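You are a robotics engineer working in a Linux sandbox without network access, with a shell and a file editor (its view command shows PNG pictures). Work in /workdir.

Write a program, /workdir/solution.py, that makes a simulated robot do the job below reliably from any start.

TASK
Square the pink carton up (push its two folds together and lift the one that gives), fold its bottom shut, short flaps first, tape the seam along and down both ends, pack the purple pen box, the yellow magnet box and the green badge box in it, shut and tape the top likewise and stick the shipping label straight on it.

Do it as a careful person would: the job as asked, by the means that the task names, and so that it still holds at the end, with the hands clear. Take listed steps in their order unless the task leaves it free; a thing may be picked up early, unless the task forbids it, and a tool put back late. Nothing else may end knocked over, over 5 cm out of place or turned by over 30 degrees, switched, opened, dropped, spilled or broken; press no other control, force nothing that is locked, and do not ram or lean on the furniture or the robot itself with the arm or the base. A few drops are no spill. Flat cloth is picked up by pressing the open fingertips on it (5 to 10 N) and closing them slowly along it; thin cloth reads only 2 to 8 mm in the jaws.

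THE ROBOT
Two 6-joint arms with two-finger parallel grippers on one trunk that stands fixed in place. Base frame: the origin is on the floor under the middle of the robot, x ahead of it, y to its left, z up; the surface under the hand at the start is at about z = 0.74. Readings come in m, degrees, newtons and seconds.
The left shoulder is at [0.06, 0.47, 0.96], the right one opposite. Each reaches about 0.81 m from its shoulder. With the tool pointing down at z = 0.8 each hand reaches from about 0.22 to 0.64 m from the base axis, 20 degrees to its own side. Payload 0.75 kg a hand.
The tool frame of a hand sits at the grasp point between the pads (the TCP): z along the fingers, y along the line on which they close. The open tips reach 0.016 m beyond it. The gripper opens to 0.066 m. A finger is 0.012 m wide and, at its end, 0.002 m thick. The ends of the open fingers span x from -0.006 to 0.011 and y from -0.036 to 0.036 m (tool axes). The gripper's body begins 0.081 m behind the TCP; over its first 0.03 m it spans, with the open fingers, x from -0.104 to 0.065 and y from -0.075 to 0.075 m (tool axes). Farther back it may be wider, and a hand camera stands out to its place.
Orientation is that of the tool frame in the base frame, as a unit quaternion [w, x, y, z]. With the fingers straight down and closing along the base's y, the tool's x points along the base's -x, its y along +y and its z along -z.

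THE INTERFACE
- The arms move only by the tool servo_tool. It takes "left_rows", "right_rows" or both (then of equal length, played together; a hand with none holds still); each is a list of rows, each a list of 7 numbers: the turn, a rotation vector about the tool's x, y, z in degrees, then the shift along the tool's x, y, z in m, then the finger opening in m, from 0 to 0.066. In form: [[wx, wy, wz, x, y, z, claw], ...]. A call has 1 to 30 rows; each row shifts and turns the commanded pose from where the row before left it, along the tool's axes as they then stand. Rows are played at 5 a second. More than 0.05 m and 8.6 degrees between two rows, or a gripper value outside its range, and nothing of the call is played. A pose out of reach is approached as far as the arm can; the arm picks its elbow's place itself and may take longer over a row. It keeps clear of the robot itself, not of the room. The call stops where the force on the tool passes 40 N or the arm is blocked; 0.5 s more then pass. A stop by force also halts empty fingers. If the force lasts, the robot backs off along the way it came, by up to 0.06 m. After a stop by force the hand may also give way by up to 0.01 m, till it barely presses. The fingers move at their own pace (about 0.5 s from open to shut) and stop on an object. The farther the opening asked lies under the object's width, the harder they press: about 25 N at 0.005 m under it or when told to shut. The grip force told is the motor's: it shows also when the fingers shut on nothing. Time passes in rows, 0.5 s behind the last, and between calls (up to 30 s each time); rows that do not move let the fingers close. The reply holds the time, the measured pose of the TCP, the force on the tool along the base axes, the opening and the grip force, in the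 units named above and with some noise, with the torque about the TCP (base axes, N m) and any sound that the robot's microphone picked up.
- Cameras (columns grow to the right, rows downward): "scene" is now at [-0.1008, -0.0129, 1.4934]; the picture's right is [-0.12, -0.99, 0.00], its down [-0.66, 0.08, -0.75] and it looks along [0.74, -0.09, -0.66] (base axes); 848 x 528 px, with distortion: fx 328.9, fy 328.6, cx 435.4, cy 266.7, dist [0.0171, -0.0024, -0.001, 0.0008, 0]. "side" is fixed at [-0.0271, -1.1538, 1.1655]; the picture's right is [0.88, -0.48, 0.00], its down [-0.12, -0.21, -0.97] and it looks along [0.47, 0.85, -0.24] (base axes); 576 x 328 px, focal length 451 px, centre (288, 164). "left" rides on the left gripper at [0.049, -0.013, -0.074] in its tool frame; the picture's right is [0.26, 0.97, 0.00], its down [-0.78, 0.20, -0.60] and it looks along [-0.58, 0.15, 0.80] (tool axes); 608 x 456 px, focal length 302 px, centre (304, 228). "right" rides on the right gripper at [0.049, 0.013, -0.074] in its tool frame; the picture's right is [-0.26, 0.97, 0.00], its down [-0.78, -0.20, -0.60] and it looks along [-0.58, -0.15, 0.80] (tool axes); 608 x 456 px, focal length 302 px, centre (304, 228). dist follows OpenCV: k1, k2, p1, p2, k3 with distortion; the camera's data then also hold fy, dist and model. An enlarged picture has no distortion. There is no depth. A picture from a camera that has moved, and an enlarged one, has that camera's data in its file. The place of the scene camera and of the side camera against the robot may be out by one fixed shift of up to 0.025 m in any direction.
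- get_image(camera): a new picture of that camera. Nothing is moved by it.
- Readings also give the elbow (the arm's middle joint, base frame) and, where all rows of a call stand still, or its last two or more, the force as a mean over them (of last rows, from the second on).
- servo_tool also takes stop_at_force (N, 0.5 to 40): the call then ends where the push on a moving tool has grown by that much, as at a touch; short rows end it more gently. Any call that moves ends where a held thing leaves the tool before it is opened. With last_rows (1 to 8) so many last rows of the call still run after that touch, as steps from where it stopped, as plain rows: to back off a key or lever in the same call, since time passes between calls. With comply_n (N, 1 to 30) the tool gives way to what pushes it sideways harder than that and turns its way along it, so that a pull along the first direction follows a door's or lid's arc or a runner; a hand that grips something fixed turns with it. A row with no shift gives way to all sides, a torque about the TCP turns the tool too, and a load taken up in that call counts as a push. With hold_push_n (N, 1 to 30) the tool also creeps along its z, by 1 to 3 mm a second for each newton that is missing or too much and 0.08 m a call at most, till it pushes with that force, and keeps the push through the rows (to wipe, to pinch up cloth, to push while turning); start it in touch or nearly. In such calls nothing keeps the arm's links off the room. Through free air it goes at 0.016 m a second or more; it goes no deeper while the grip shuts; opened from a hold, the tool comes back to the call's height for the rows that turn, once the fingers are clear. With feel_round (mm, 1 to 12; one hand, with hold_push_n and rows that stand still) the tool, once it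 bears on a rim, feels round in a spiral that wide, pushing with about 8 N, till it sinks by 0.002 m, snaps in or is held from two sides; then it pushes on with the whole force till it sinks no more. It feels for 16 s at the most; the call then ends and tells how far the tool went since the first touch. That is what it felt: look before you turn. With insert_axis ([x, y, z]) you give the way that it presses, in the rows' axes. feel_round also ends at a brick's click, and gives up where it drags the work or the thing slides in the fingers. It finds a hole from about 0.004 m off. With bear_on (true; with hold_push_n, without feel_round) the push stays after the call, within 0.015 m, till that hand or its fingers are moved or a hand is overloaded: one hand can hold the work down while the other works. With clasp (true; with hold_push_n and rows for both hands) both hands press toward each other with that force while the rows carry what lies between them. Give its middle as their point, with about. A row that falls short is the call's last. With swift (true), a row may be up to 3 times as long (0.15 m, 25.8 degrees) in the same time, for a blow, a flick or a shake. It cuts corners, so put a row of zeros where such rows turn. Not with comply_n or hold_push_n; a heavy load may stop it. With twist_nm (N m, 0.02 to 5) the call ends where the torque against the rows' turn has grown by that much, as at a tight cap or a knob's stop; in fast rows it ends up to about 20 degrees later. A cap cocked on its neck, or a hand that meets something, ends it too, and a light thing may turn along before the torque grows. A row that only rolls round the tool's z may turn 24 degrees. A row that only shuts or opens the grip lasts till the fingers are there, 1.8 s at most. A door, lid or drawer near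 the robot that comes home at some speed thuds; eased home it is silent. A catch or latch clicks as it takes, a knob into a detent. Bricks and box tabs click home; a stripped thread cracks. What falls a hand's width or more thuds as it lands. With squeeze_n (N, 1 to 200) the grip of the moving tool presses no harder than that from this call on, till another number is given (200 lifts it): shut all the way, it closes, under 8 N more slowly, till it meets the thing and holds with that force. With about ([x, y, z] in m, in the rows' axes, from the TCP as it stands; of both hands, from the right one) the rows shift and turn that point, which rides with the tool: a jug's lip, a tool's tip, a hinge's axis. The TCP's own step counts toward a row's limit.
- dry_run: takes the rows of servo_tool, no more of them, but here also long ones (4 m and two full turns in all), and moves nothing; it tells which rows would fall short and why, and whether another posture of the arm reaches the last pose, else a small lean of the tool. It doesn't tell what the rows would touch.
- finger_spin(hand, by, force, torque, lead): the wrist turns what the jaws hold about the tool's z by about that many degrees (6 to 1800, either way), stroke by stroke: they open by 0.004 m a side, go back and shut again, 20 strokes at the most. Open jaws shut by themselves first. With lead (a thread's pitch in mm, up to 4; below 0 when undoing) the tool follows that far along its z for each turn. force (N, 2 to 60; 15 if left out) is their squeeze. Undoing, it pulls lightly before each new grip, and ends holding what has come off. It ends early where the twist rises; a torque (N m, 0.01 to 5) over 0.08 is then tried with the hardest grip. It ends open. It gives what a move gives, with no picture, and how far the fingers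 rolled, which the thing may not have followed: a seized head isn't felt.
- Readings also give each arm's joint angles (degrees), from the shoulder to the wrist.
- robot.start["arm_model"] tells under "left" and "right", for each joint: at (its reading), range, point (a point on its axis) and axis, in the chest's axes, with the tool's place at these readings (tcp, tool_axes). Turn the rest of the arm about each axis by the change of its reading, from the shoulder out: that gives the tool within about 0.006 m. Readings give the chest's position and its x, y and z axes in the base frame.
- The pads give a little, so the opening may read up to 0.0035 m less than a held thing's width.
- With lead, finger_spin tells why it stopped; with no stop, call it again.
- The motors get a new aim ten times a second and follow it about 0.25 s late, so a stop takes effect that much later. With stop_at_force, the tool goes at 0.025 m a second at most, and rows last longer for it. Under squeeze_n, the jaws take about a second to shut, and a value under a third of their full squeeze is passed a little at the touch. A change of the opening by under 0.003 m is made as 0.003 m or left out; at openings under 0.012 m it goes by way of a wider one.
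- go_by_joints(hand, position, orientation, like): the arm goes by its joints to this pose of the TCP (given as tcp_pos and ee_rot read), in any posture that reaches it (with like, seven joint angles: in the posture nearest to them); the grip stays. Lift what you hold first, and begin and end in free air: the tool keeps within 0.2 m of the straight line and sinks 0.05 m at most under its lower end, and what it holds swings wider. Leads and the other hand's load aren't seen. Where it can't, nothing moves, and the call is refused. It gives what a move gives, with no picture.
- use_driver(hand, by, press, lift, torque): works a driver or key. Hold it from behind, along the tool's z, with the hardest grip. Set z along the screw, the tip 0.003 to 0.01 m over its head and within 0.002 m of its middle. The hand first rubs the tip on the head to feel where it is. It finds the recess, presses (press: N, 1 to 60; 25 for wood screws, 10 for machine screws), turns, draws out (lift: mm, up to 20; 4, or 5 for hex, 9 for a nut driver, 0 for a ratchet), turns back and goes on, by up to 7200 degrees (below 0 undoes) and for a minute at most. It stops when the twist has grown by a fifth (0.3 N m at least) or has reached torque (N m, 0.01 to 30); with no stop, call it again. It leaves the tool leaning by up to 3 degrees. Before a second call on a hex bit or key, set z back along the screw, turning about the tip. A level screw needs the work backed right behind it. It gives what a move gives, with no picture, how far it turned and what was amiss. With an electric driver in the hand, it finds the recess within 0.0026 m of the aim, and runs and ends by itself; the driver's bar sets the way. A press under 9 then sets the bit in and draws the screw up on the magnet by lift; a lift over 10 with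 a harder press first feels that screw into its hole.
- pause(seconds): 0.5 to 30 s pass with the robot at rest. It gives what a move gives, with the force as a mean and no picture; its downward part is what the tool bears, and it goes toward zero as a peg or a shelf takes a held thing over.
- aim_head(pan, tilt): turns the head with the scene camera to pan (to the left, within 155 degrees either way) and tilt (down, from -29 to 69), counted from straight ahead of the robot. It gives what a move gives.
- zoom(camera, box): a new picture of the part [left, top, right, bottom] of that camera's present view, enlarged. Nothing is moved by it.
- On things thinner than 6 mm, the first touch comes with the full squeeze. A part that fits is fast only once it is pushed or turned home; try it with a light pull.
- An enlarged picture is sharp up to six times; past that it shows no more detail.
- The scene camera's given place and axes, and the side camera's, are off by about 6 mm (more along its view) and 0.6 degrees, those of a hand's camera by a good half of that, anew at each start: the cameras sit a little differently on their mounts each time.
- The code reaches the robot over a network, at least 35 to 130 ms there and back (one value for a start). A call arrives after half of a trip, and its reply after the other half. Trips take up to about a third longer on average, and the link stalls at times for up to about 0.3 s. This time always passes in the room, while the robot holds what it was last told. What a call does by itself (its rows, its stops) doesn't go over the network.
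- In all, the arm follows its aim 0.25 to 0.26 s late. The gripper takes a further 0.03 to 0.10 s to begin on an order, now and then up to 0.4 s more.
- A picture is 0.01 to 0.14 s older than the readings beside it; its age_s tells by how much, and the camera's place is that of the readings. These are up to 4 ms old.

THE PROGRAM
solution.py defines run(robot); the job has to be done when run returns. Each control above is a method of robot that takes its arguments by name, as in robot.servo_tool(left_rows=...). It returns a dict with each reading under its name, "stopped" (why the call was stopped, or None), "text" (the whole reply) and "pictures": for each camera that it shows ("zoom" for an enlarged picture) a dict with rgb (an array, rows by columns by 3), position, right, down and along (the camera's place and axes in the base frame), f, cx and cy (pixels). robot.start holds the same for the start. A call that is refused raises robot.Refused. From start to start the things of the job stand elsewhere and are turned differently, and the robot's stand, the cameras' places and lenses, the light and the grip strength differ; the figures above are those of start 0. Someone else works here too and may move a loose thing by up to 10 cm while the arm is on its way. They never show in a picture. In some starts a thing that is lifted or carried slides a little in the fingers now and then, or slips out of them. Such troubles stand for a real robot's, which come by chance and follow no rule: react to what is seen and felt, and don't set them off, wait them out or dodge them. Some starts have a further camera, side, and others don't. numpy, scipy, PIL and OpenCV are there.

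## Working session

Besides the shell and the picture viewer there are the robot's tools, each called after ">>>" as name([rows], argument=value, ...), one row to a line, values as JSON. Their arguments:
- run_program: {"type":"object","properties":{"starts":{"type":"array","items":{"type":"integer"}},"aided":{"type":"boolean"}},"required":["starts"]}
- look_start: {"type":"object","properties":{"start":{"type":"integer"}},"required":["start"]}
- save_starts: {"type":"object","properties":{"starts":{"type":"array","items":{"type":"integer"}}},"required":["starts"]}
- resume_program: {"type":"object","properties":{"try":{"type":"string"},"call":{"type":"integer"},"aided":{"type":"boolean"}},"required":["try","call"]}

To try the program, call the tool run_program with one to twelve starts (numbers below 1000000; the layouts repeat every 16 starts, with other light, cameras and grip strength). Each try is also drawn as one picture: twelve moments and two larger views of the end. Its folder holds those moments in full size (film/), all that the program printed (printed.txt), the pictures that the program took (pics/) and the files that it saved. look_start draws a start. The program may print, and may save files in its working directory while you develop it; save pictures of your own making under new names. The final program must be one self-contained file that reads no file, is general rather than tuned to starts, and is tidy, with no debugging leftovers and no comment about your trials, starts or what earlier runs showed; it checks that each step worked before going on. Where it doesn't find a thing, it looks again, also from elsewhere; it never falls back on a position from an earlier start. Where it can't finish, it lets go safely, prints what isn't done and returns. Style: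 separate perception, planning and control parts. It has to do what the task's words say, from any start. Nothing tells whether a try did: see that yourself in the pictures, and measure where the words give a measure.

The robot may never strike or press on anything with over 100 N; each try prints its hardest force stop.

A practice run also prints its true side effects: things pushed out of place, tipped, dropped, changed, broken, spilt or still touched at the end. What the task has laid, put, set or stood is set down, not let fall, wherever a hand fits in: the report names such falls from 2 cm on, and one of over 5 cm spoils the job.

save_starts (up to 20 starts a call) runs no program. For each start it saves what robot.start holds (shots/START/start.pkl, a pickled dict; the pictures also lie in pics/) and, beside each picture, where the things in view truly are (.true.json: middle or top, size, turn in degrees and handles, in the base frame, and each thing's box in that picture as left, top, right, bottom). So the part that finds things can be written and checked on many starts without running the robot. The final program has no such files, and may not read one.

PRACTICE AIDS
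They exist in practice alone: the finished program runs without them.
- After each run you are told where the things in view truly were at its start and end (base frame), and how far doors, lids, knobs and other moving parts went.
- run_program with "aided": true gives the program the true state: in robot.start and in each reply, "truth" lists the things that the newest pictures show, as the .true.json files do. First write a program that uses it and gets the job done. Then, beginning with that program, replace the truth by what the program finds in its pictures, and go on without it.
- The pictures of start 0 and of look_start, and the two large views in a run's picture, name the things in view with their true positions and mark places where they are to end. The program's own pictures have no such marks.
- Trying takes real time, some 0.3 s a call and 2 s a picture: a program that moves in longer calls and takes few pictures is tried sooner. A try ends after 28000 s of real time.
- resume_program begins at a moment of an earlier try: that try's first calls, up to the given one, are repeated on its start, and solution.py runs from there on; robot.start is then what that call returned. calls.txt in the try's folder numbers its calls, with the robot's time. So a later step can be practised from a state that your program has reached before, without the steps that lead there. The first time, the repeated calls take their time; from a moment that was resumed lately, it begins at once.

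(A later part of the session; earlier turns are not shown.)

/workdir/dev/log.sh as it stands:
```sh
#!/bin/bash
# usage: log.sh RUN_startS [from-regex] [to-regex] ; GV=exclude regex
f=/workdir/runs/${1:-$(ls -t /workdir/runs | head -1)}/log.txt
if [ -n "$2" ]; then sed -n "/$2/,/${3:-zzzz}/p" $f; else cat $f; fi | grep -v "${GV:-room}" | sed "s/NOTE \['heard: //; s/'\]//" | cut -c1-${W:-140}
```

```bash
cd /workdir; sed -n 58,245p dev/plan.py
```

```text
    """The joints to begin with that leave most room along the ways, and that room."""
    q = inverse(hand, ways[0].p, ways[0].R, np.array([0, 0, 90, 0, 60, 0]))
    if q is None:
        return None, -90.0
    postures = (q, np.r_[q[:3], wrap(q[3] + 180), -q[4], wrap(q[5] + 180)])
    return max(((q, follow(hand, q, ways)) for q in postures), key=lambda result: min(result[1], 15) + (result[0][4] > 0))


def in_a_row(plan):
    """A plan is a list of ways, or a tuple of such lists, one for each stage."""
    return sum(plan, []) if isinstance(plan, tuple) else plan


def roomiest(hand, plans):
    """The first plan that leaves the joints room enough, or else the one that leaves most."""
    best = None
    for plan in plans:
        room = best_posture(hand, in_a_row(plan))[1]
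        if best is None or room > best[0]:
            best = room, plan
        if room >= 12:
            break
    return best[1]


def lifted(way, by):
    return Way(way.p + by, way.R, way.grip, np.zeros(3))


def plan_retreat(hand, q, back):
    """Back along the fingers, and then up as far as is needed to clear the carton and the arm reaches."""
    p, R = forward(hand, q)
    ways = [Way(p, R)]
    for point in [p - R @ Z * back + Z * 0.01] + [np.r_[(p - R @ Z * back)[:2], z] for z in np.arange(p[2] + 0.06, 1.09, 0.04)]:
        if follow(hand, q, ways + [Way(point, R)]) > 1:
            ways.append(Way(point, R))
    return ways


def flap_point(carton, inward, angle, radius, off=0.0):
    """A point off the outside of the upper flap that shuts toward inward, and the way to push it."""
    long = abs(inward @ carton.a) > 0.5
    hinge = carton.at(z=LONG_HINGE if long else SHORT_HINGE) - inward * ((WIDTH if long else LENGTH) + CARD) / 2
    normal = inward * cosd(angle) - Z * sind(angle)
    return hinge + (Z * cosd(angle) + inward * sind(angle)) * radius - normal * off, normal


def plan_showing(hand, eye):
    """Postures in which the shut fingers show their point to the eye."""
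    s = HANDS[hand]
    for x, y, z, toward, lean in ((0.4, 0.32, 0.85, 180, 20), (0.32, 0.3, 0.93, -70, 80), (0.52, 0.3, 0.87, -90, 45),
                                  (0.42, 0, 0.85, -90, 35), (0.43, -0.01, 0.96, -112, 85), (0.3, 0.05, 1, -95, 45),
                                  (0.36, 0.2, 0.86, 90, 35), (0.46, 0.2, 0.93, -10, 88), (0.3, -0.1, 0.94, -25, 88)):
        point = np.array([x, s * y, z])
        yield tips(point, frame(leaning(along(s * toward), lean) @ Z, x=eye - point), SHUT)


def plan_overlook(hand, point, nearest):
    """The hand points straight down from short of a point, which its camera sees."""
    toward = unit((point - shoulder(hand)) * [1, 1, 0])
    return roomiest(hand, ([Way(np.r_[point[:2], TABLE + 0.255] - toward * (nearest + more), leaning(toward, 0), OPEN)]
                           for more in (0, 0.03, 0.06, 0.1, 0.15)))


def outline(place, step=0.01):
    """Points round a thing's footprint."""
    us, across = (np.linspace(-s / 2, s / 2, int(s / step) + 2) for s in place.size[:2])
    return np.array([place.at(u, a) for u in us for a in across if u in us[[0, -1]] or a in across[[0, -1]]])


def distance_to(points, places):
    """How far the nearest of the points lies from the things' footprints."""
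    return min(np.linalg.norm(np.maximum(np.abs((points - place.middle) @ np.array([place.u, place.a]).T)
                                         - np.array(place.size[:2]) / 2, 0), axis=1).min() for place in places)


def plan_box_grip(box, pitch, roll=0.0, above=0.0, grip=None):
    """The fingertips on both long sides of a box."""
    return tips(box.at(z=above), rot(box.u, roll) @ leaning(box.u, pitch), grip)


def choose_box_grip(box, others, pitch):
    """The box's frame turned to suit the left hand, and the hand's pitch and roll: as near to upright as it reaches."""
    best = None
    for turn in range(0, 360, 90 if box.size[0] < OPEN - 0.01 else 180):
        place = box._replace(yaw=wrap(box.yaw + turn))
        crowded = max(0, 0.015 - distance_to(np.array([place.at(u, a) for u in (-0.012, 0.012) for a in (-0.045, 0.045)]), others))
        for more in (0, 8, -8, 16, -16, 24, -24, 36, -36):
            for roll in (0, 5, -5, 10, -10, 20, -20):
                ways = [plan_box_grip(place, pitch + more, roll, above) for above in (0.09, 0)]
                cost = abs(more) + 3 * abs(roll) + abs(wrap(place.yaw + 30)) / 10 + 4000 * crowded + 15 * (turn % 180 > 0)
                if (best is None or cost < best[0]) and best_posture('left', ways)[1] > 8:
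                    best = cost, place, pitch + more, roll
    require(best is not None, 'a box is out of reach')
    return best[1:]


def plan_parking(box, others):
    """The nearest free place to the left of the work."""
    places = [Place(np.array([x, y, box.middle[2]]), -15, box.size) for x in (0.38, 0.42, 0.46, 0.5) for y in np.arange(0.27, 0.43, 0.025)]

    def cost(place):
        crowded = max(0, 0.045 - distance_to(outline(place), others))
        return np.linalg.norm(place.middle - box.middle) + 20 * crowded + 5 * max(0, 0.36 - place.at(-box.size[0] / 2)[0])
    return min(places, key=cost)


def plan_drag(flat, goal, hand):
    """A hand comes down on the flat carton, draws it to goal and rises again."""
    def ways(u, z, swing, lean):
        def on(place, above, push=(0, 0, 0)):
            return tips(place.at(u, 0, z + above), leaning(along(place.yaw + swing), lean), OPEN, push)
        pull = 3 * unit(goal.at(u) - flat.at(u)) - Z * 9
        return [on(flat, 0.09), on(flat, 0.015), on(flat, 0, -Z * 9), *(on(flat.toward(goal, t), 0, pull) for t in (0.1, 0.4, 0.7, 1)),
                on(goal, 0, -Z * 6), on(goal, 0.003), on(goal, 0.09)]
    if hand == 'right':
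        return ways(0.2, 0.015, 90, 12)
    return roomiest(hand, (ways(-0.075, 0.011, swing, lean) for swing, lean in ((25, 30), (45, 33), (60, 36), (60, 42))))


def plan_fold(flat, hand, point, lean, push=(0, 0, 0)):
    """Both fingers of a hand against a fold, with the edge of their flanks at point."""
    s = HANDS[hand]
    R = frame(s * flat.u * sind(lean) - Z * cosd(lean), x=-flat.u)
    p = point - R @ fold_contact(hand)
    lowest = min((p + R @ [x, 0, TIP])[2] for x in (-0.005, 0.01))
    return Way(p + Z * max(0, TABLE - lowest), R, OPEN, np.array(push, float))


def fold_contact(hand):
    """Where a fold meets the fingers' flanks, in the tool's axes."""
    return np.array([-0.005, 0, 0.013] if hand == 'left' else [0.011, 0, 0.008])


def plan_corner(flat, fold, angle, push):
    """The right hand's flanks over the corner that rises as the tube opens to angle from its left fold."""
    lean, up = np.interp(angle, (30, 75, 92), (4, -18, -38)), np.interp(angle, (30, 92), (0, 0.012))
    corner = fold + flat.u * (LENGTH + CARD) + (flat.u * cosd(angle) + Z * sind(angle)) * (WIDTH + CARD)
    way = plan_fold(flat, 'right', corner, lean, push)
    return way._replace(p=way.p - way.R @ [0.31 * up, 0, -up])


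def plan_pinch(carton, hand, flare, lean, grip=None, out=0.0, force=0.0):
    """A hand round the edge of the long flap of its side, with the flap turned outward by flare."""
    s = HANDS[hand]
    point, normal = flap_point(carton, -s * carton.a, -flare, FLAP - 0.024)
    R = rot(carton.u, -s * (3 + 0.45 * min(flare, 20))) @ leaning(carton.u, lean)
    return tips(point - carton.u * 0.07 + carton.a * s * out, R, grip, -normal * force)


def plan_carry(carton, goal, hand, flare, bend):
    """A hand's ways to pinch its flap, to draw the carton to goal, and to bend the flap outward and let go."""
    def stages(lean):
        take = plan_pinch(carton, hand, flare, lean)
        draw = [lifted(plan_pinch(carton.toward(goal, t), hand, flare, lean), Z * 0.004) for t in np.linspace(0, 1, 5)]
        bent = [plan_pinch(goal, hand, angle, lean, 0.03, 0.013, angle / 14) for angle in (25, 50) if bend]
        free = plan_pinch(goal, hand, 22 if bend else flare, lean, 0.05)
        return ([lifted(take, Z * 0.05)._replace(grip=OPEN), take], draw + [plan_pinch(goal, hand, flare, lean)],
                bent, [free, lifted(free, Z * 0.05)])
    return roomiest(hand, map(stages, (30, 34, 38, 42) if hand == 'left' else (-5, -15)))


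def plan_short_flap(carton, hand, last):
    """From outside the short flap at the hand's end to well past shut, with the fingers' ends square to it at first."""
    inward, ways = HANDS[hand] * carton.u, []
    for angle, radius, lean, swing, off, force in (
            (0, 0.066, 74, 0, 0.035, 0), (3, 0.066, 74, 0, 0.004, 1), (30, 0.064, 62, 0, 0.004, 3), (55, 0.058, 46, 0, 0.004, 4),
            (90, 0.05, 28, -10, 0.005, 4), (120, 0.047, 14, -20, 0.008, 4), (last, 0.047, 5, -20, 0.011, 4)):
        point, normal = flap_point(carton, inward, angle, radius, off)
        ways.append(tips(point, leaning(rot(Z, swing) @ inward, lean), 0.025, normal * force))
    return ways


def plan_long_flap(carton, hand, stances):
    inward, ways = -HANDS[hand] * carton.a, []
    for angle, radius, lean, off, force in stances:
        point, normal = flap_point(carton, inward, angle, radius, off)
        swing = np.interp(angle, (30, 90), (4, 14)) if hand == 'left' else max(0, -22 - carton.yaw) + np.interp(angle, (0, 30, 55), (0, 4, 0))
        ways.append(tips(point - carton.u * (0.005 if hand == 'left' else 0.02), leaning(rot(Z, swing) @ inward, lean), 0.04, normal * force))
    return ways


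def plan_hold(carton, stances):
    """The left hand's fingertips over the carton's top, leaning in from its near end or, swung round, from its side."""
    return [tips(carton.at(u, a, LID + z), leaning(along(carton.yaw - swing), lean), grip, -Z * force)
            for u, a, z, swing, lean, grip, force in stances]
```

```bash
cd /workdir; sed -n 1,380p dev/job.py
```

```text
from vision import *

# ------------------------------------------------------- control of the job

HOME = {hand: Way(np.array([0.33, 0.47 * s, 1.09]), leaning(X, 12), OPEN, np.zeros(3)) for hand, s in HANDS.items()}


def see(*tags): pass  # dev
def part(plans, first, last=None):
    return {hand: ways[first:last] for hand, ways in plans.items()}


class Hands(Arms):
    """The moves that every step uses."""

    def enter(self, **plans):
        """Bring hands through free air to the first of their ways, in the posture that suits them all."""
        ways = {hand: in_a_row(plan) for hand, plan in plans.items()}
        for hand, w in ways.items():
            posture, room = best_posture(hand, w)
            if room < 5: print('   room', hand, round(room))  # dev
            require(posture is not None, f'the {hand} arm does not reach its work')
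            self.jump(hand, w[0].p, w[0].R, posture)
        self.move(**{hand: w[0] for hand, w in ways.items()})
        self.settle(*ways)

    def home(self, *hands):
        for hand in hands:
            self[hand].contact, self[hand].load = Z * TIP, []
            self.jump(hand, HOME[hand].p, HOME[hand].R, [0, 0, 90, 0, 70, 0])

    def bear(self, *hands):
        """Shift the hands' ways along their push to where they meet the work, so that the push is as planned."""
        arms = [self[hand] for hand in hands]
        before = arms[0].way.p
        for _ in range(3):
            past = np.clip(np.mean([arm.miss @ unit(arm.way.push) for arm in arms]), -0.012, 0.012)
            print('   bear', hands, round(past * 1000))  # dev
            if abs(past) < 0.002:
                break
            self.move(**{arm.hand: Way(arm.way.p + unit(arm.way.push) * past) for arm in arms}, speed=0.05)
        return arms[0].way.p - before

    def withdraw(self, hand, wider=0.016):
        """From wherever it is: let go, draw back and up, and go home."""
        arm = self[hand]
        arm.contact, arm.load = Z * TIP, []
        for back in (0.04, 0.02, 0):
            try:
                arm.replan()
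                if arm.p[2] < 1.05:
                    self.fingers(hand, min(OPEN, arm.gap + wider))
                    self.move(**{hand: plan_retreat(hand, arm.q, back)}, speed=0.1)
                return self.home(hand)
            except Trouble as trouble:
                print(f'While the {hand} hand drew back: {trouble}')


class TapeGun:
    """Takes the tape gun in the right hand, runs it over the carton and lays it back."""

    POSTURE = [-11, 10, 105, -170, -60, -10]

    def __init__(self, hands, eyes):
        self.hands, self.eyes, self.arm = hands, eyes, hands['right']
        self.place = self.look(*Eyes.WHOLE)
        self.hold = self.track = self.level = None
        self.taken = False

    def look(self, *where):
        roller, self.axes = self.eyes.find('tape gun', find_lying_gun, *(where or (self.place.at(-0.13, 0.03), 0.15)))
        self.lying = Place(roller, heading(self.axes[:, 0]))
        return self.lying

    def is_in_place(self):
        """Where someone else has shifted the gun, that is its place from then on."""
        lying, on_plate = self.look(), self.axes[2, 2] > 0
        if on_plate and not self.taken and not lying.near(self.place, 0.035, 15) and lying.near(self.place, 0.15, 45):
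            self.place = lying
        self.taken = not (on_plate and lying.near(self.place, 0.035, 15))
        return not self.taken

    def fetch(self, carton):
        """Bring a gun that has fallen back toward its place; held lightly, it hangs and can be laid on its plate."""
        hands = self.hands
        down, carry, lay = plan = choose_gun_fetch(self.lying.middle, self.axes, self.place, carton)
        hands.fingers('right', OPEN)
        hands.enter(right=plan)
        hands.move(right=down[1])
        hands.settle('right')
        hands.move(right=down[2], speed=0.05)
        hands.fingers('right', SHUT, 12)
        see('gun fetched', 'right')  # dev
        require(self.arm.gap > 0.012, 'the fingers have missed the tape gun')
        hands.move(right=carry, speed=0.1)
        see('gun hangs', 'right')  # dev
        hands.fingers('right', SHUT)
        hands.move(right=lay, speed=0.08)
        see('gun laid', 'right')  # dev
        hands.withdraw('right', OPEN)

    @property
    def held(self):
        return self.hold is not None and 0.015 < self.arm.gap < 0.03

    def take(self, carton):
        require(self.is_in_place(), 'the tape gun is out of its place')
        hands, lying = self.hands, self.lying
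        down, up = plan_gun_lift(lying)
        hands.jump('right', down[0].p, down[0].R, self.POSTURE)
        require(self.look().near(lying, 0.008, 3), 'the tape gun has moved')
        hands.move(right=down[:2])
        hands.settle('right')
        hands.move(right=down[2], speed=0.05)
        hands.fingers('right', SHUT)
        see('gun gripped', 'right')  # dev
        self.hold, self.track, self.level, self.taken = FRESH_HOLD, carton, carton.middle[2], True
        require(self.held, 'the fingers have missed the tape gun')
        hands.move(right=up[:-1], speed=0.1, turn=25, rest=0)
        self.arm.contact, self.arm.load = self.hold.roller, [(self.hold.roller + self.hold.axes @ GUN_MASS, -Z * GUN_WEIGHT)]
        hands.move(right=up[-1:] + plan_gun_approach(carton, self.hold))

    def sight(self):
        """See how the gun sits in the fingers."""
        arm = self.arm
        view = self.eyes.view(arm.p - Z * 0.06, 0.16)
        self.hold = find_held_gun(view, self.track, self.hold, arm.p, arm.R, arm.way.push) or self.hold
        arm.contact = self.hold.roller

    def roll(self, *stances, **how):
        """Take the gun through stances along its track; gives what was heard."""
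        self.hands.sounds = ''
        self.hands.move(right=[plan_tape(self.track, self.hold, *stance) for stance in stances], **{'speed': 0.035, **how})
        see('gun rolled', self, stances[-1])  # dev
        return self.hands.sounds

    def takes(self, *stances, **how):
        """Whether the tape is heard to unroll on the way."""
        heard = self.roll(*stances, **how)
        require('snap' not in heard, 'the tape has torn')
        return 'rip' in heard

    def shift_track(self, by):
        self.track = self.track._replace(middle=self.track.middle + by)

    def press_far_end(self, z):
        """Whether the tape takes. Leaning back and bearing down spares the grip, which the wall would pry open."""
        for more in (0, 0.005, 0.01, 0.015):
            heard = self.roll((0.144 - more, z + more, -32), (0.136 - more, z + more, -33, -4.8, 1.5), speed=0.03, turn=20)
            if heard.rfind('rip') > heard.rfind('snap'):
                return True
        return False

    def up_far_end(self):
        """Begin the strip low on the far end, and take it up and round the edge; it tears if it spans far."""
        self.shift_track(self.track.u * (0 if self.level > UPRIGHT else 0.005) - self.track.a * 0.005)
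        self.roll((0.162, -0.036, -15), speed=0.08)
        self.sight()
        self.roll((0.156, -0.036, -30))
        self.hands.settle('right')
        require(self.press_far_end(-0.036), 'the tape does not take on the far end')
        self.takes((0.144, -0.032, -32))
        self.press_far_end(-0.01)
        self.takes((0.138, -0.008, -24, -1), (0.136, -0.003, -12, -2.5, -1), (0.136, 0.012, -10, -2.5, -1.3), (0.134, 0.03, -5, -1, -0.5), speed=0.03)
        self.shift_track(self.track.a * 0.005)
        for _ in range(3):
            taken = self.land(0.102)
            if self.arm.miss[2] > -0.008:
                break
            self.shift_track(-self.track.u * 0.01)
        if not taken:
            self.land_again(0.102)

    def land(self, u, aside=0.0, force=6):
        """Lift the roller, aim it and set it on the seam; steered under load, the gun would swing in the fingers."""
        tilt = top_tilt(u)
        taken = self.takes((u + 0.008, 0.028, tilt - 6, -0.5, 0, aside))
        self.sight()
        return self.takes((u + 0.006, 0.028, tilt - 5, -0.5, 0, aside), (u, 0.014, tilt - 2, -0.5, 1, aside),
                          (u, 0.012, tilt, -0.5, force, aside), speed=0.03) or taken

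    def land_again(self, u):
        self.shift_track(self.track.a * next((aside for aside in (0, -0.01, 0.01, 0) if self.land(u, aside, 8)), 0))

    def bear(self):
        self.shift_track(self.hands.bear('right'))
        require(self.track.middle[2] > self.level - 0.024, 'the roller is not on the top')

    def along_top(self, *stops):
        for u in stops:
            self.bear()
            if not self.takes((u, 0.012, top_tilt(u), 0, 6)):
                self.land_again(u)

    def down_near_end(self):
        """Feel for the near edge, roll down the end and tip the blade onto the tape."""
        self.bear()
        for u in np.arange(-0.11, -0.2, -0.012).round(3).tolist():
            self.roll((u, 0.012, 55, 0, 6))
            if self.arm.miss[2] < -0.006:
                break
        else:
            raise Trouble('the roller does not find the near edge')
        self.shift_track(self.track.u * (u + 0.127))
        steep, low = (66, -0.057) if self.level > UPRIGHT else (61, -0.05)
        self.roll((-0.137, -0.032, steep))
        self.hands.move(left=Way(push=self.hands['left'].way.push - self.track.u * 2.5))
        for presses in range(6):
            if 'rip' in self.roll((-0.136, -0.032, steep + 1, 3.3, 1.4), rest=2):
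                break
            self.shift_track(unit(self.arm.way.push) * 0.005)
        else:
            raise Trouble('the tape does not take on the near end')
        low += 0.006 * np.clip(presses - 1, 0, 3)
        self.roll((-0.136, low, steep, 4.2, 1.6), speed=0.03)
        require(any('snap' in self.roll((-0.136, low + 0.001, tilt, 3), turn=12) for tilt in (48, 43, 38, 33, 28)), 'the blade does not cut')

    def put_back(self):
        """From anywhere on its track; the left hand leaves the carton once the gun is clear of it."""
        hands = self.hands
        down, up = plan_gun_lift(self.place._replace(middle=self.place.at(-GUN_CREEP)))
        if self.arm.load:
            clear, back = plan_gun_return(self.track, self.hold, self.arm.tip)
            hands.move(right=clear, speed=0.08)
            hands.withdraw('left')
            hands.move(right=back + up[-1:])
            hands.move(right=up[-2], speed=0.05)
            self.arm.contact, self.arm.load = Z * TIP, []
            hands.move(right=up[-3::-1], speed=0.1, turn=25, rest=0)
        hands.move(right=down[2]._replace(grip=SHUT, push=-Z * 2), speed=0.1, turn=25)
        see('gun laid', 'right')  # dev
        self.hold = None
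        hands.fingers('right', 0.05)
        hands.move(right=down[1::-1], speed=0.1)
        hands.home('right')


class Job:
    """The steps of the job. Each looks at how things stand, acts, and looks again."""

    def __init__(self, robot):
        self.hands = Hands(robot)
        self.eyes = Eyes(self.hands)

    def steps(self):
        return [('look round', self.survey), ('make room', self.clear_table), ('square the carton up', self.stand_up),
                ('shut and tape its bottom', self.seal), ('turn it over', self.turn_over),
                *((f'pack the {name} box', partial(self.pack, name)) for name in BOXES),
                ('shut and tape its top', self.seal), ('stick the label on', self.stick_label), ('put the tape gun back', self.tidy_gun)]

    def achieve(self, check, act, trouble, tries=4):
        """Act till the check finds that it has worked."""
        for _ in range(tries):
            if check():
                return
            try:
                act()
            except Trouble as setback:
                print(f'Setback: {setback}')
                see('setback')  # dev
                self.withdraw()
        require(check(), trouble)

    def withdraw(self):
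        for hand in ('right', 'left'):
            self.hands.withdraw(hand)

    def hand_look(self, hand, plan):
        self.hands.enter(**{hand: plan})
        view = self.eyes.hand_view(hand)
        self.hands.home(hand)
        return view

    # ---- getting ready

    def survey(self):
        eyes = self.eyes
        self.hands.home(*HANDS)
        eyes.balance()
        self.achieve(lambda: eyes.correction.any(), self.calibrate, 'the fingertips are not to be seen', 2)
        for hand in HANDS:
            self.achieve(lambda: self.hands[hand].offset[5], partial(self.calibrate_roll, hand), f'the {hand} camera does not see the carton', 3)
        eyes.decoys = find_decoys(eyes.view(*eyes.WHOLE))
        self.front = max(0.4, eyes.find("table's edge", find_table_edge) + 0.095)
        self.label = eyes.find('label', find_fed_label)
        self.gun = TapeGun(self.hands, eyes)
        print('   front', self.front, 'label', self.label, 'gun', self.gun.place)  # dev

    def calibrate(self):
        """Show the fingertips to the head's camera, and learn how the camera and the joints truly stand."""
        hands, sightings = self.hands, []
        for hand in HANDS:
            hands.fingers(hand, SHUT)
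            for way in plan_showing(hand, self.eyes.overview['position']):
                hands.jump(hand, way.p, way.R, best_posture(hand, [way])[0])
                sightings += self.eyes.sighting(hand)
            hands.home(hand)
        found = calibration(sightings)
        require(found is not None, 'the sightings of the fingertips do not agree')
        self.eyes.correction, offsets = found
        for hand, offset in offsets.items():
            hands[hand].correct(np.r_[offset[:5], 0])
        print('   calibration', len(sightings), self.eyes.correction, offsets)  # dev

    def calibrate_roll(self, hand):
        """The hand's camera sees the carton turned by as much as the last joint is off."""
        hands, eyes = self.hands, self.eyes
        _, tube, opening = eyes.find('carton', find_tube)
        misfit, seen, _ = match_tube(self.hand_look(hand, plan_overlook(hand, tube.middle, 0.19)), tube.middle, tube.yaw, opening, 1)
        print('   roll offset', hand, round(misfit, 3), np.round((seen.middle - tube.middle) * 1000), round(seen.yaw - tube.yaw, 1))  # dev
        require(misfit < 0.06 and seen.near(tube, 0.05, 10) and eyes.find('carton', find_tube)[1].near(tube, 0.006, 1.5), 'the cameras do not agree')
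        hands[hand].correct(np.r_[np.zeros(5), HANDS[hand] * wrap(tube.yaw - seen.yaw)])

    def obstacles(self, name):
        feeder = Place(self.label.at(0.012), self.label.yaw, (0.145, 0.12))
        return [box for other, box in self.boxes.items() if other != name] + [feeder]

    def pick(self, name, pitch, others, then=()):
        """Take a box in the left hand; gives the box's frame, and the hand's pitch and roll on it."""
        hands = self.hands
        box, pitch, roll = choose_box_grip(self.boxes[name], others, pitch)
        hands.enter(left=[plan_box_grip(box, pitch, roll, above, OPEN) for above in (0.09, 0, 0.09)] + list(then))
        hands.move(left=plan_box_grip(box, pitch, roll, 0.06))
        hands.settle('left')
        seen = self.eyes.find(f'{name} box', lambda view: find_box(view, name), box.middle, 0.16)
        print('   box', name, box, 'again', np.round((seen.middle - box.middle) * 1000), round(wrap(seen.yaw - box.yaw, 90)), pitch, roll)  # dev
        require(seen.near(box, 0.012, 10, 90), f'the {name} box has moved')
        hands.move(left=plan_box_grip(box, pitch, roll, -0.002), speed=0.07)
        hands.fingers('left', SHUT, 12)
        see('box gripped', 'left')  # dev
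        require(hands['left'].gap > box.size[1] - 0.008, f'the fingers have missed the {name} box')
        return box, pitch, roll

    def set_down(self, spot, pitch, roll, height):
        """Lift the box in the left hand to a height, and put it on the table."""
        hands = self.hands
        hands.shift('left', Z * (spot.middle[2] + height - hands['left'].tip[2]))
        hands.move(left=[plan_box_grip(spot, pitch, roll, above) for above in (height, 0.012)], turn=60)
        hands.move(left=plan_box_grip(spot, pitch, roll, -0.003), speed=0.04)
        hands.fingers('left', OPEN)
        hands.shift('left', Z * 0.09)
        hands.home('left')

    def clear_table(self):
        """Move the boxes out of the left hand's way."""
        def in_the_way():
            return [name for name, box in self.boxes.items() if outline(box)[:, 1].min() < 0.21]

        def is_clear():
            self.boxes = self.eyes.boxes(BOXES)
            return not in_the_way()

        def park():
            name = max(in_the_way(), key=lambda name: self.boxes[name].middle[1])
            box, pitch, roll = self.pick(name, 0, self.obstacles(name))
            self.set_down(plan_parking(box, self.obstacles(name)), pitch, roll, 0.055)

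        self.achieve(is_clear, park, 'the boxes are in the way', 9)

    # ---- squaring up

    def drag(self, flat, goal):
        hands, plans = self.hands, {hand: plan_drag(flat, goal, hand) for hand in HANDS}
        hands.enter(**plans)
        hands.move(**part(plans, 1, 3))
        hands.move(**part(plans, 3, -2), speed=0.06, turn=15)
        hands.move(**part(plans, -2))
        hands.home(*HANDS)

    def pop(self, flat):
        """Push the two folds together, the right one upward, and rock the fingers till that fold gives."""
        hands, u = self.hands, flat.u
        fold = flat.at(-(LENGTH + CARD) / 2, 0, 0.004)
        span = u * (LENGTH + WIDTH + CARD) + Z * 0.005

        def beside(off, above, left_push=(0, 0, 0), right_push=(0, 0, 0)):
            return {'left': plan_fold(flat, 'left', fold - u * off + Z * above, 10, left_push),
                    'right': plan_fold(flat, 'right', fold + span + u * off + Z * above, 10, right_push)}

        def press(tilt, force, more):
```

```bash
cd /workdir; sed -n 380,740p dev/job.py
```

```text
        def press(tilt, force, more):
            hands.move(left=plan_fold(flat, 'left', fold, 23.6 + tilt + more, u * force - Z * 5),
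                       right=plan_fold(flat, 'right', fold + rot(flat.a, -tilt) @ span, 17.4 - tilt + more, rot(flat.a, -tilt) @ u * -force),
                       speed=0.06, turn=15)
            see('pressed', flat, (tilt, force, more))  # dev
            return np.linalg.norm(hands['right'].tip - hands['left'].tip)

        hands.enter(left=[plan_fold(flat, 'left', fold - u * 0.02 + Z * z, lean) for z, lean in ((0.09, 20), (0, 10), (0, 47))],
                    right=[beside(0.02, z)['right'] for z in (0.09, 0)])
        hands.move(**beside(0.018, 0.015))
        hands.settle(*HANDS)
        hands.move(**beside(0.018, 0, -Z * 3, -Z), speed=0.05)
        hands.move(**beside(0, 0, u * 6 - Z * 3, -u * 6), speed=0.04)
        shut = press(10, 6, -12)
        rocking = [(force, more * sign) for force, sign in ((9, 1), (10.5, -1), (12, 1)) for more in range(-9, 10, 3)]
        require(any(press(12, force, more) < shut - 0.011 for force, more in rocking), 'the fold does not give')

    def take_corner(self, flat, angle):
        """Put the hands to a tube that is partly open."""
        fold = flat.at(-(LENGTH + CARD) / 2, 0, 0.004)
        left, right = plan_fold(flat, 'left', fold, 38), plan_corner(flat, fold, angle, np.zeros(3))
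        plans = {hand: [lifted(way, Z * above - flat.u * HANDS[hand] * 0.025) for above in (0.09, 0)]
                 for hand, way in (('left', left), ('right', right))}
        self.hands.enter(**plans)
        self.hands.move(**part(plans, 1), speed=0.08)
        self.hands.move(left=left, right=right, speed=0.04)

    def open_out(self, flat, first):
        """Lift the fold till the tube is square, and on beyond, so that it springs back no further than square."""
        hands, u = self.hands, flat.u
        fold, slide = flat.at(-(LENGTH + CARD) / 2, 0, 0.004), np.clip(flat.middle[1] + 0.17, 0, 0.08)
        for angle in (angle for angle in (45, 60, 75, 92) if angle > first):
            share = min(1, (angle - first) / (80 - first))
            hands.move(left=plan_fold(flat, 'left', fold + u * slide * share, 38 + 9 * share, u * 5 - Z * 1.5),
                       right=plan_corner(flat, fold + u * slide * share, angle, -u * 3 - Z * angle / 30), speed=0.08, rest=0)
        fold = fold + u * ((hands['left'].tip - fold) @ u)
        hands.move(right=plan_corner(flat, fold, 94, -u * 2 - Z * 7), speed=0.06)
        see('square', 'left', 'right')  # dev
        hands.move(left=[lifted(hands['left'].way, by) for by in (-u * 0.04, -u * 0.12 + Z * 0.2)])
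        hands.move(right=plan_corner(flat, fold, 106, -u - Z * 9), speed=0.05)
        hands.move(right=[plan_corner(flat, fold + u * 0.01, angle, -Z * 8) for angle in (120, 130, 138)], speed=0.06)
        see('overbent', 'right')  # dev
        hands.call('pause', seconds=4)
        hands.move(right=[lifted(plan_corner(flat, fold, angle, 0), (u + Z) * off)
                          for angle, off in ((130, 0.01), (115, 0.02), (100, 0.03), (85, 0.05))], speed=0.1)
        hands.home(*HANDS)

    def square(self):
        goal = Place(np.array([self.front, -0.11, TABLE]), -90)

        def is_square():
            _, self.tube, self.opening = self.eyes.find('carton', find_tube)
            print('   tube', self.tube, self.opening)  # dev
            return self.opening > 72

        def push_and_lift():
            self.clear_table()
            flat = Place(np.r_[self.tube.at(-WIDTH / 2 * cosd(self.opening))[:2], TABLE], self.tube.yaw)
            if self.opening < 12 and not flat.near(goal, 0.018, 5):
                return self.drag(flat, goal)
            for hand in HANDS:
                self.hands[hand].contact = fold_contact(hand)
            if self.opening < 12:
                self.pop(flat)
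            else:
                self.take_corner(flat, self.opening)
            self.open_out(flat, max(25, self.opening))

        self.achieve(is_square, push_and_lift, 'the carton does not stay square', 10)

    def stand_up(self):
        """Square the carton, and stand it on its top flaps."""
        hands, goal = self.hands, self.side_place(ON_FLAPS)
        self.carton, self.flaps = None, {'left': 0, 'right': 0, 'near': 0, 'far': 0}

        def stands():
            self.carton = self.carton and self.eyes.find('carton', lambda view: find_standing(view, goal, self.flaps))
            return bool(self.carton)

        def swing():
            self.square()
            ways = plan_stand_up(self.tube, goal)
            hands.enter(left=ways)
            hands.move(left=ways[1])
            hands.settle('left')
            hands.move(left=ways[2], speed=0.08)
            hands.fingers('left', SHUT, 15)
            see('flap pinched', 'left')  # dev
            require(hands['left'].gap > 0.0015, 'the fingers have missed the flap')
            self.carton = goal
            hands.move(left=ways[3:8], speed=0.1, turn=30)
            hands.move(left=ways[8], speed=0.03)
            see('stood', 'left')  # dev
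            hands.fingers('left', 0.04)
            hands.move(left=ways[9:], speed=0.1)
            hands.home('left')

        self.achieve(stands, swing, 'the carton does not stand')

    # ---- shutting and taping

    def look(self, **flaps):
        """Find the carton and its flaps, which are thought to stand at the given angles."""
        self.carton, self.flaps = self.eyes.carton(self.carton, {**self.flaps, **flaps})
        return self.carton

    def side_place(self, height):
        return Place(np.array([self.front + 0.01, -0.055, height]), -72)

    def bring(self, goal, spread=False):
        """Draw the carton to goal by its long flaps and, if asked, bend them outward; by its walls where they lean in."""
        hands, spreading = self.hands, [spread]

        def carry():
            plans = {hand: plan_carry(self.carton, goal, hand, float(np.clip(-self.flaps[hand], -10, 35)), spreading[0]) for hand in HANDS}
            take, draw, bend, leave = ({hand: plans[hand][k] for hand in HANDS} for k in range(4))
            hands.enter(**plans)
            hands.move(**take, speed=0.08)
            hands.move(**{hand: Way(grip=SHUT) for hand in HANDS}, rest=5, options={'squeeze_n': 12})
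            see('flaps pinched', 'left', 'right')  # dev
            require(all(hands[hand].gap > 0.0015 for hand in HANDS), 'the fingers have missed a flap')
            hands.move(**draw, speed=0.08, turn=25)
            self.carton = goal
            hands.move(**{hand: Way(grip=0.03) for hand in HANDS}, options={'squeeze_n': 200})
            if spreading[0]:
                hands.move(**bend, speed=0.06, rest=8)
                self.flaps.update(left=-15, right=-15)
                spreading[0] = False
            hands.move(**leave, speed=0.08)
            hands.home(*HANDS)

        def slide():
            plans = plan_slide(self.carton, goal)
            hands.enter(**plans)
            hands.move(**part(plans, 1, 2))
            hands.move(**part(plans, 2, 3), speed=0.04)
            hands.bear(*HANDS)
            hands.move(**part(plans, 3, -2), speed=0.05, turn=20)
            self.carton = goal
            hands.move(**part(plans, -2), speed=0.1)
            hands.home(*HANDS)

        self.achieve(lambda: self.look().near(goal, 0.02, 7) and not spreading[0], lambda: slide() if self.long_flaps_in() else carry(),
                     'the carton cannot be drawn into place')

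    def long_flaps_in(self):
        return max(self.flaps['left'], self.flaps['right']) > 25

    def shut_short_flaps(self):
        """Fold both well past shut and hold them there, so that they spring back no further than shut."""
        hands, empty = self.hands, self.carton.middle[2] > UPRIGHT
        self.bring(self.side_place(self.carton.middle[2]), empty or max(self.flaps['left'], self.flaps['right']) > -4)
        ways = {'left': plan_short_flap(self.carton, 'left', 148 if empty else 138), 'right': plan_short_flap(self.carton, 'right', 148)}
        hands.enter(**{hand: [lifted(w[0], Z * 0.04)] + w for hand, w in ways.items()})
        hands.move(**ways, speed=0.06, turn=30)
        see('short flaps', 'left', 'right')  # dev
        hands.call('pause', seconds=25)
        hands.move(**{hand: [lifted(w[5], Z * 0.005), lifted(w[4], Z * 0.02), lifted(w[4], Z * 0.11)] for hand, w in ways.items()}, speed=0.08)
        hands.home(*HANDS)
        self.look(near=85, far=85)
        require(min(self.flaps['near'], self.flaps['far']) > 55, 'a short flap has stayed open')

    def shut_long_flaps(self):
        """One after the other; in the end the left hand holds both down."""
        hands, carton, empty = self.hands, self.carton, self.carton.middle[2] > UPRIGHT
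        plans = {'left': plan_back_stop(carton) if empty else plan_wedge(carton), 'right': plan_first_flap(carton)}
        hands.enter(right=plans['right'], left=plans['left'] + ([] if empty else plan_climb(carton)) + plan_second_flap(carton) + plan_straddle(carton))
        hands.move(**part(plans, 1, 3), speed=0.06)
        if not empty:
            sunk = hands.bear('left')
            plans['left'] = [way._replace(p=way.p + sunk) for way in plans['left']]
        hands.move(**part(plans, 3), speed=0.06)
        see('first flap', 'left', 'right')  # dev
        require(np.linalg.norm(hands['right'].miss) < 0.025, 'the right flap has jammed')
        require(self.look(right=90).near(carton, 0.03, 10), 'the carton has slid away from the hand')
        carton, held = self.carton, hands['right'].way
        hands.move(left=plans['left'][1] if empty else plan_climb(carton))
        hands.move(left=plan_second_flap(carton), right=[held._replace(push=held.push + carton.a * brace) for brace in (0, 1.5, 3.5, 2, 0)], speed=0.05)
        see('second flap', 'left', 'right')  # dev
        require(np.linalg.norm(hands['left'].miss) < 0.025, 'the left flap has jammed')
        hands.call('pause', seconds=5)
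        straddle = plan_straddle(self.look(left=90))
        hands.move(left=straddle[:-2], speed=0.1)
        hands.settle('left')
        hands.move(left=straddle[-2:], speed=0.05)
        hands.move(right=[lifted(held, Z * 0.01), lifted(held, Z * 0.1 - carton.a * 0.06)])
        hands.home('right')
        see('straddle', 'left')  # dev
        self.look()
        require(min(self.flaps['left'], self.flaps['right']) > 65, 'a long flap has sprung open')

    def tape(self):
        hands, gun, carton = self.hands, self.gun, self.carton
        try:
            gun.take(carton)
            gun.up_far_end()
            gun.along_top(0.065, 0.03)
            beside = plan_side_hold(carton)
            hands.move(left=beside[:-1], speed=0.12)
            hands.move(left=beside[-1], speed=0.05)
            gun.along_top(-0.01, -0.05, -0.09)
            gun.down_near_end()
        finally:
            if gun.held:
                gun.put_back()

    def tidy_gun(self):
        self.achieve(self.gun.is_in_place, lambda: self.gun.fetch(self.look()), 'the tape gun cannot be brought to its place', 6)

    def seal(self):
        """Shut the flaps that point up, the short ones first, and tape the seam."""
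        def is_sealed():
            carton = self.look()
            view = self.eyes.view(carton.middle, 0.18)
            share = seam_tape(view, carton)
            if share < 0.15:
                self.flaps.update({side: min(self.flaps[side], 50) for side in HANDS})
                self.look()
            return (share > 0.95 and end_is_taped(view, carton, -1)
                    and end_is_taped(self.hand_look('right', plan_far_look(carton)), carton, 1))

        def shut_and_tape():
            self.tidy_gun()
            if not self.long_flaps_in():
                self.shut_short_flaps()
                see('mark', 'short')  # dev
            self.bring(Place(np.array([self.front, -0.105, self.carton.middle[2]]), -23))
            see('mark', 'work')  # dev
            self.shut_long_flaps()
            see('mark', 'long')  # dev
            self.tape()

        self.achieve(is_sealed, shut_and_tape, 'the seam is not taped', 5)

    # ---- packing and labelling

    def turn_over(self):
        hands, goal = self.hands, Place(np.array([self.front - 0.015, 0, UPRIGHT]), -20)

        def is_turned():
            carton = self.look()
            return seam_tape(self.eyes.view(carton.middle, 0.18), carton) < 0.4

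        def clasp_and_turn():
            self.tidy_gun()
            self.clear_table()
            carton = self.look()
            plans = {hand: plan_turn_over(carton, goal, hand) for hand in HANDS}
            hands.enter(**plans)
            hands.move(**part(plans, 1, 2))
            hands.settle(*HANDS)
            hands.move(**part(plans, 2, 3), speed=0.04)
            hands.bear(*HANDS)
            see('clasped', 'left', 'right')  # dev
            hands.move(**part(plans, 3, -3), speed=0.08, turn=30)
            hands.move(**part(plans, -3, -2), speed=0.03)
            see('turned', 'left', 'right')  # dev
            hands.move(**part(plans, -2), speed=0.1)
            hands.home(*HANDS)

        self.achieve(is_turned, clasp_and_turn, 'the carton cannot be turned over', 3)
        self.carton, self.flaps = goal, dict.fromkeys(self.flaps, 0)
        self.bring(goal._replace(middle=goal.middle + Y * 0.015), True)

    def pack(self, name):
        hands, eyes = self.hands, self.eyes

        def is_packed():
            finder = partial(find_packed, carton=self.look(), name=name)
            self.boxes[name] = (finder(eyes.view(*eyes.WHOLE)) or finder(self.hand_look('right', plan_overlook('right', self.carton.middle, 0.08)))
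                                or eyes.find(f'{name} box', finder))
            return self.boxes[name] is True

        def put_in():
            carton, size = self.carton, self.boxes[name].size
            ways = [plan_packing(carton, name, size, above) for above in (0.21, 0.11, 0.07, 0.02)]
            box, pitch, roll = self.pick(name, PACKING[name][2], self.obstacles(name) + [carton], ways)
            width = hands['left'].gap
            try:
                hands.move(left=[plan_box_grip(box, pitch, roll, 0.21)] + ways[:2], turn=50)
                hands.settle('left')
                hands.move(left=ways[2:] + [plan_packing(carton, name, size, -0.002, 1.5)], speed=0.06)
                see('box in', 'left')  # dev
                require(hands['left'].miss[2] < 0.012, f'the {name} box does not go down')
            except Trouble:
                if hands['left'].gap > width - 0.008:
                    self.set_down(box, pitch, roll, 0.21)
                raise
            hands.fingers('left', min(OPEN, width + 0.014))
            hands.move(left=ways[::-1], speed=0.1)
            hands.home('left')

        self.achieve(is_packed, put_in, f'the {name} box is not in the carton', 6)
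        del self.boxes[name]

    def stick_label(self):
        hands = self.hands

        def is_stuck():
            top = self.look().middle[2] + LID
            view = self.eyes.view(self.carton.middle, 0.18)
            self.stuck = find_label(view, view.masks['pink'], top)
            print('   label on carton', self.stuck, self.carton)  # dev
            return self.stuck is not None

        def press(spot, *us):
            for u in us:
                hands.move(right=[plan_smoothing(spot, u, *step) for step in ((0.018,), (0, 6), (0, 6))], speed=0.06)
                if u != 0:
                    hands.move(right=plan_smoothing(spot, u, 0.018), rest=0)

        def peel_and_lay():
            label = self.eyes.find('label', find_fed_label, self.label.at(0.012), 0.13)
            (take, peel), lay, spot = plan_peeling(label), plan_laying(self.carton), label_spot(self.carton)
            hands.enter(left=take + peel + lay)
            hands.move(left=take[1])
            hands.settle('left')
            hands.move(left=take[2], speed=0.04)
            hands.fingers('left', SHUT)
            see('label pinched', 'left')  # dev
            hands.move(left=peel, speed=0.05)
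            hands.move(left=lay[:2])
            left_behind = find_fed_label(self.eyes.view(label.at(0.012), 0.13))
            require(not (left_behind and left_behind.near(label, 0.015, 10)), 'the label has stayed on its feeder')
            hands.settle('left')
            see('label over', 'left')  # dev
            hands.move(left=lay[2:5], speed=0.03)
            hands.enter(right=[plan_smoothing(spot, 0.04, 0.08), plan_smoothing(spot, -0.04, 0)])
            press(spot, 0.04, 0)
            hands.move(left=lay[5], rest=3)
            hands.move(left=lay[6], speed=0.04)
            hands.move(left=lay[7])
            hands.home('left')
            hands.move(right=plan_smoothing(spot, 0, 0.018), rest=0)
            press(spot, -0.04)
            hands.move(right=plan_smoothing(spot, -0.04, 0.1))
            hands.home('right')

        self.achieve(is_stuck, peel_and_lay, 'the label is not on the carton', 3)
        require(abs(wrap(self.stuck.yaw - self.carton.yaw, 180)) < 6, 'the label is askew')


def run(robot):
    job = Job(robot)
    steps = job.steps()
    for k, (_, step) in enumerate(steps):
        try:
            step()
        except Trouble as trouble:
            job.withdraw()
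            print(f'Stopped: {trouble}. Not done: ' + '; '.join(name for name, _ in steps[k:]) + '.')
            return
    print('The carton is packed, taped and labelled.')
```

```bash
cd /workdir; cat dev/run.py; dev/log.sh 117_start42 "" | head -120
```

```text
"""Development runner: logs, marks for resuming, truth beside the program's own findings."""
import contextlib, pickle, time, traceback, types
import job, vision, core, cart, gunx, geo
from job import *
np.set_printoptions(precision=3,suppress=True,linewidth=220,legacy='1.25')
mm=lambda v:np.round(np.asarray(v)*1000).astype(int)
S=types.SimpleNamespace(n=0,t=0,tr={},seen={},j=None,more='',names=[],pic=0)
_call=core.Arms.call
def call(s,name,**kw):
    robot=s.robot; box={}
    class Spy:
        Refused=robot.Refused
        def __getattr__(_,n):
            def f(**k):
                S.n+=1; box['r']=r=getattr(robot,n)(**k); return r
            return f
    s.robot=Spy()
    try: return _call(s,name,**kw)
    finally:
        s.robot=robot; r=box.get('r')
        if r is not None:
            S.t=r.get('t',S.t)
            if 'truth' in r: S.tr={t['name']:t for t in r['truth']}; S.seen.update(S.tr)
            if r.get('stopped'): print('   STOP call',S.n,str(r['stopped'])[:150])
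            odd=[l[:160] for l in r['text'].split('\n') if name in('servo_tool','go_by_joints','pause') and not l.startswith(('left_','right_','chest','head','t:','left joints','right joints','stops so far','stopped'))]
            if odd: print('   NOTE',' '.join(odd).replace('heard: ',''))
            if (name=='zoom' or kw.get('camera') in HANDS) and S.j is not None and hasattr(S.j.eyes,'white') and S.j.eyes.correction.any():
                pickle.dump(dict(pic=list(r['pictures'].values())[0],truth=S.tr,white=S.j.eyes.white,cam=S.j.eyes.correction,arms={h:(a.p,a.R,a.q,a.gap) for h,a in s.arm.items()}),open(f'v{S.n:03d}.pkl','wb'))
        else: print('   REFUSED',name)
core.Arms.call=call
def truth_line(tag):
    try:
        c,R,th=cart.pose(S.tr)
        print('     true',tag,mm(c),'hd %.0f'%heading(R[:,0]),'e',np.round(R[:,2],2),'th %.0f'%th,' '.join(''.join(w[0] for w in n.split()[2:4])+':%.0f'%t['now'] for n,t in sorted(S.tr.items()) if n.endswith('flap') and abs(t['now'])>2))
    except Exception as e: pass
_carton=Eyes.carton
def carton(s,guess,flaps):
    print('   call',S.n+1,end=''); out=_carton(s,guess,flaps); truth_line(''); return out
Eyes.carton=carton
def show(tag,hands):
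    for h in hands:
        a=S.j.hands[h]; print(f'   {tag:14s}{h[0].upper()}',mm(a.tip),'miss',mm(a.miss),'F',np.round(a.force).astype(int),'gap %.1f'%(a.gap*1000),'call',S.n)
def mark(name):
    S.names.append(name); name+=str(S.names.count(name)) if S.names.count(name)>1 else ''
    j=S.j; robot=j.hands.robot; j.hands.robot=None
    pickle.dump(dict(job=j,n=S.n,names=S.names,seen=S.seen),open(name+'.pkl','wb')); j.hands.robot=robot; print('MARK',name,'call',S.n,'t %.0f'%S.t)
class B:
    tr=property(lambda s:S.tr); pos=lambda s,h:S.j.hands[h].p; ori=lambda s,h:S.j.hands[h].R
def see(tag,*a):
    j=S.j
    if tag=='mark': return mark(a[0])
    if tag=='setback':
        j.eyes.view(*j.eyes.WHOLE) if hasattr(j.eyes,'white') else 0; return truth_line('setback call %d'%S.n)
    if tag=='pressed':
        l,r=j.hands['left'],j.hands['right']; return print('   pressed',a[1],'d',mm(np.linalg.norm(l.tip-r.tip)))
    if tag=='gun rolled':
        g,st=a; r=g.arm; c=j.carton; Bm=np.array([c.u,c.a,Z])
        print('   roll',str(st).replace(' ',''),'miss',mm(Bm@r.miss),'track',mm(Bm@(g.track.middle-c.middle)),'F',np.round(Bm@r.force).astype(int),'gap %.0f'%(r.gap*1000),'%.0fN'%r.reading['right_finger_force'],'call',S.n,end=' ')
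        if 'gun' in S.more:
            j.eyes.view(r.tip+Z*0.05,0.17)
            try:
                cc,R,th=cart.pose(S.tr); P,tl,ro=gunx.truegun(B(),-c.u); print('true',mm(Bm@(P-cc-Z*LID)),'tilt %.0f roll %.0f'%(tl,ro),'mv',mm(Bm@(cc-c.middle))[:2],end='')
            except Exception as e: pass
        return print()
    show(tag,a)
    if 'peek' in S.more: j.eyes.view(j.hands[a[0]].tip,0.2); truth_line(tag)
job.see=see
ALL='survey clear_table stand_up seal turn_over purple yellow green seal2 stick_label tidy_gun'.split()
def go(robot,stages,state=None,more=''):
    S.more=more
    with open('log.txt','w',buffering=1) as f, contextlib.redirect_stdout(f): go2(robot,stages,state)
    L=open('log.txt').read().split('\n'); print('\n'.join([l[:130] for l in L if any(w in l for w in ('Setback','TROUBLE','CRASH','thud','WARN'))][-7:]+[l for l in L if 'MARK' in l][-1:]))
def go2(robot,stages,state):
    S.tr={t['name']:t for t in robot.start.get('truth',[])}; S.seen=dict(S.tr); S.n=0; S.names=[]
    if state:
        d=pickle.load(open(state,'rb')); S.j=j=d['job']; j.hands.robot=robot; getattr(j,'gun',j).__dict__.setdefault('taken',False); S.n,S.names,S.seen=d['n'],d['names'],d['seen']
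    else: S.j=j=Job(robot)
    steps=dict(zip(ALL,(s for _,s in j.steps())))
    if isinstance(stages,str):
        out=[]
        for w in stages.split():
            if '..' in w: a,z=w.split('..'); out+=ALL[ALL.index(a) if a else 0:ALL.index(z)+1 if z else None]
            else: out.append(w)
        stages=out
    for st in stages:
        name=st if isinstance(st,str) else st.__name__
        try: (steps.get(st) or getattr(j,st))() if isinstance(st,str) else st(j)
        except Trouble as e: print('TROUBLE',name,e); j.withdraw(); return
        except Exception as e: print('CRASH',repr(e),[(f.name,f.lineno) for f in traceback.extract_tb(e.__traceback__)][-3:]); return
        mark(name.rstrip('2'))
   gun misfit [0.17] [ 0.647 -0.539  0.769] [0. 0. 1.]
   gun misfit [0.18] [ 0.647 -0.539  0.769] [0. 0. 1.]
   gun gripped   R [ 444 -536  748] miss [ 0 -1 -1] F [ 0 -1  3] gap 22.4 call 227
   roll (0.162,-0.036,-15) miss [-2  1  2] track [ 0 -5  0] F [-4 -2 -3] gap 22 21N call 230 true [165  -2 -35] tilt -14 roll -2 mv [-1 -4]
   held [1. 0.] 0.27
   roll (0.156,-0.036,-30) miss [-1  2  4] track [ 0 -5  0] F [-3 -2 -4] gap 22 20N call 233 true [157   0 -31] tilt -30 roll -1 mv [-1 -4]
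   roll (0.136,-0.036,-33,-4.8,1.5) miss [-12   3 -10] track [ 0 -5  0] F [ 8  2 -5] gap 24 22N call 236 true [138   7 -58] tilt -29 roll -1
   roll (0.131,-0.030999999999999996,-33,-4.8,1.5) miss [-11   5 -10] track [ 0 -5  0] F [ 8  3 -6] gap 24 22N call 238 true [137  15 -59] t
   roll (0.126,-0.025999999999999995,-33,-4.8,1.5) miss [ -8   3 -12] track [ 0 -5  0] F [ 9  3 -5] gap 24 22N call 240 true [138  17 -59] t
   roll (0.12100000000000001,-0.020999999999999998,-33,-4.8,1.5) miss [ -7   2 -12] track [ 0 -5  0] F [ 8  3 -5] gap 25 21N call 242 true [
   gun laid      R [ 433 -538  748] miss [-2 -1 -1] F [2 1 1] gap 22.0 call 251
TROUBLE tape the tape does not take on the far end
```

```bash
cd /workdir; grep -n "def up_far_end" -A28 old/solution_114.py; grep -n "def down_near_end" -A26 old/solution_114.py; ls runs | tail -15
```

```text
1412:    def up_far_end(self):
1413-        """Begin the strip low on the far end, and take it up and round the edge; it tears if it spans far."""
1414-        self.shift_track(self.track.u * (0 if self.level > UPRIGHT else 0.005) - self.track.a * 0.005)
1415-        for _ in range(4):
1416-            self.roll((0.162, -0.044, -15), speed=0.08)
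1417-            self.sight()
1418-            self.roll((0.162, -0.044, -15))
1419-            self.hands.settle('right')
1420-            if 'rip' in self.roll((0.136, -0.041, -20, -2), (0.136, -0.044, -22, -5, 2), (0.136, -0.044, -12, -3.3, -1),
1421-                                  (0.136, -0.008, -10, -3.3, -1.3), (0.136, -0.011, -22, -5, 2), speed=0.03, turn=15):
1422-                break
1423-            self.roll((0.162, -0.02, -15))
1424-            self.shift_track(-self.track.u * 0.007)
1425-        else:
1426-            raise Trouble('the tape does not take on the far end')
1427-        self.takes((0.136, -0.005, -12, -3.3, -1.3), (0.136, 0.012, -10, -2.5, -1.3), (0.134, 0.03, -5, -1, -0.5), speed=0.03)
1428-        self.shift_track(self.track.a * 0.005)
1429-        for _ in range(3):
1430-            taken = self.land(0.1)
1431-            if self.arm.miss[2] > -0.008:
1432-                break
1433-            self.shift_track(-self.track.u * 0.01)
1434-        if not taken:
1435-            self.land_again(0.1)
1436-
1437-    def land(self, u, aside=0.0, force=6):
1438-        """Lift the roller, aim it and set it on the seam; steered under load, the gun would swing in the fingers."""
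1439-        tilt = top_tilt(u)
1440-        taken = self.takes((u + 0.008, 0.028, tilt - 6, -0.5, 0, aside))
1458:    def down_near_end(self):
1459-        """Feel for the near edge, roll down the end and tip the blade onto the tape."""
1460-        self.bear()
1461-        for u in np.arange(-0.11, -0.2, -0.012).round(3).tolist():
1462-            self.roll((u, 0.012, 55, 0, 6))
1463-            if self.arm.miss[2] < -0.006:
1464-                break
1465-        else:
1466-            raise Trouble('the roller does not find the near edge')
1467-        self.shift_track(self.track.u * (u + 0.127))
1468-        self.roll((-0.137, -0.032, 56))
1469-        self.hands.move(left=Way(push=self.hands['left'].way.push - self.track.u * 2.5))
1470-        for presses in range(6):
1471-            if 'rip' in self.roll((-0.136, -0.032, 56, 3, 1), rest=2):
1472-                break
1473-            self.shift_track(unit(self.arm.way.push) * 0.005)
1474-        else:
1475-            raise Trouble('the tape does not take on the near end')
1476-        low = (-0.057 if self.level > UPRIGHT else -0.05) + 0.007 * np.clip(presses - 1, 0, 3)
1477-        self.roll((-0.136, low, 58, 4.2, 1.5), speed=0.03)
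1478-        require(any('snap' in self.roll((-0.136, low + 0.001, tilt, 3), turn=12) for tilt in (48, 43, 38, 33, 28)), 'the blade does not cut')
1479-
1480-    def put_back(self):
1481-        """From anywhere on its track; the left hand leaves the carton once the gun is clear of it."""
1482-        hands = self.hands
1483-        down, up = plan_gun_lift(self.place._replace(middle=self.place.at(-GUN_CREEP)))
1484-        if self.arm.load:
113_start37
113_start38
113_start39
114_start40
114_start41
115_start42
115_start43
115_start44
115_start45
115_start46
115_start47
116_start42
116_start43
116_start44
117_start42
```

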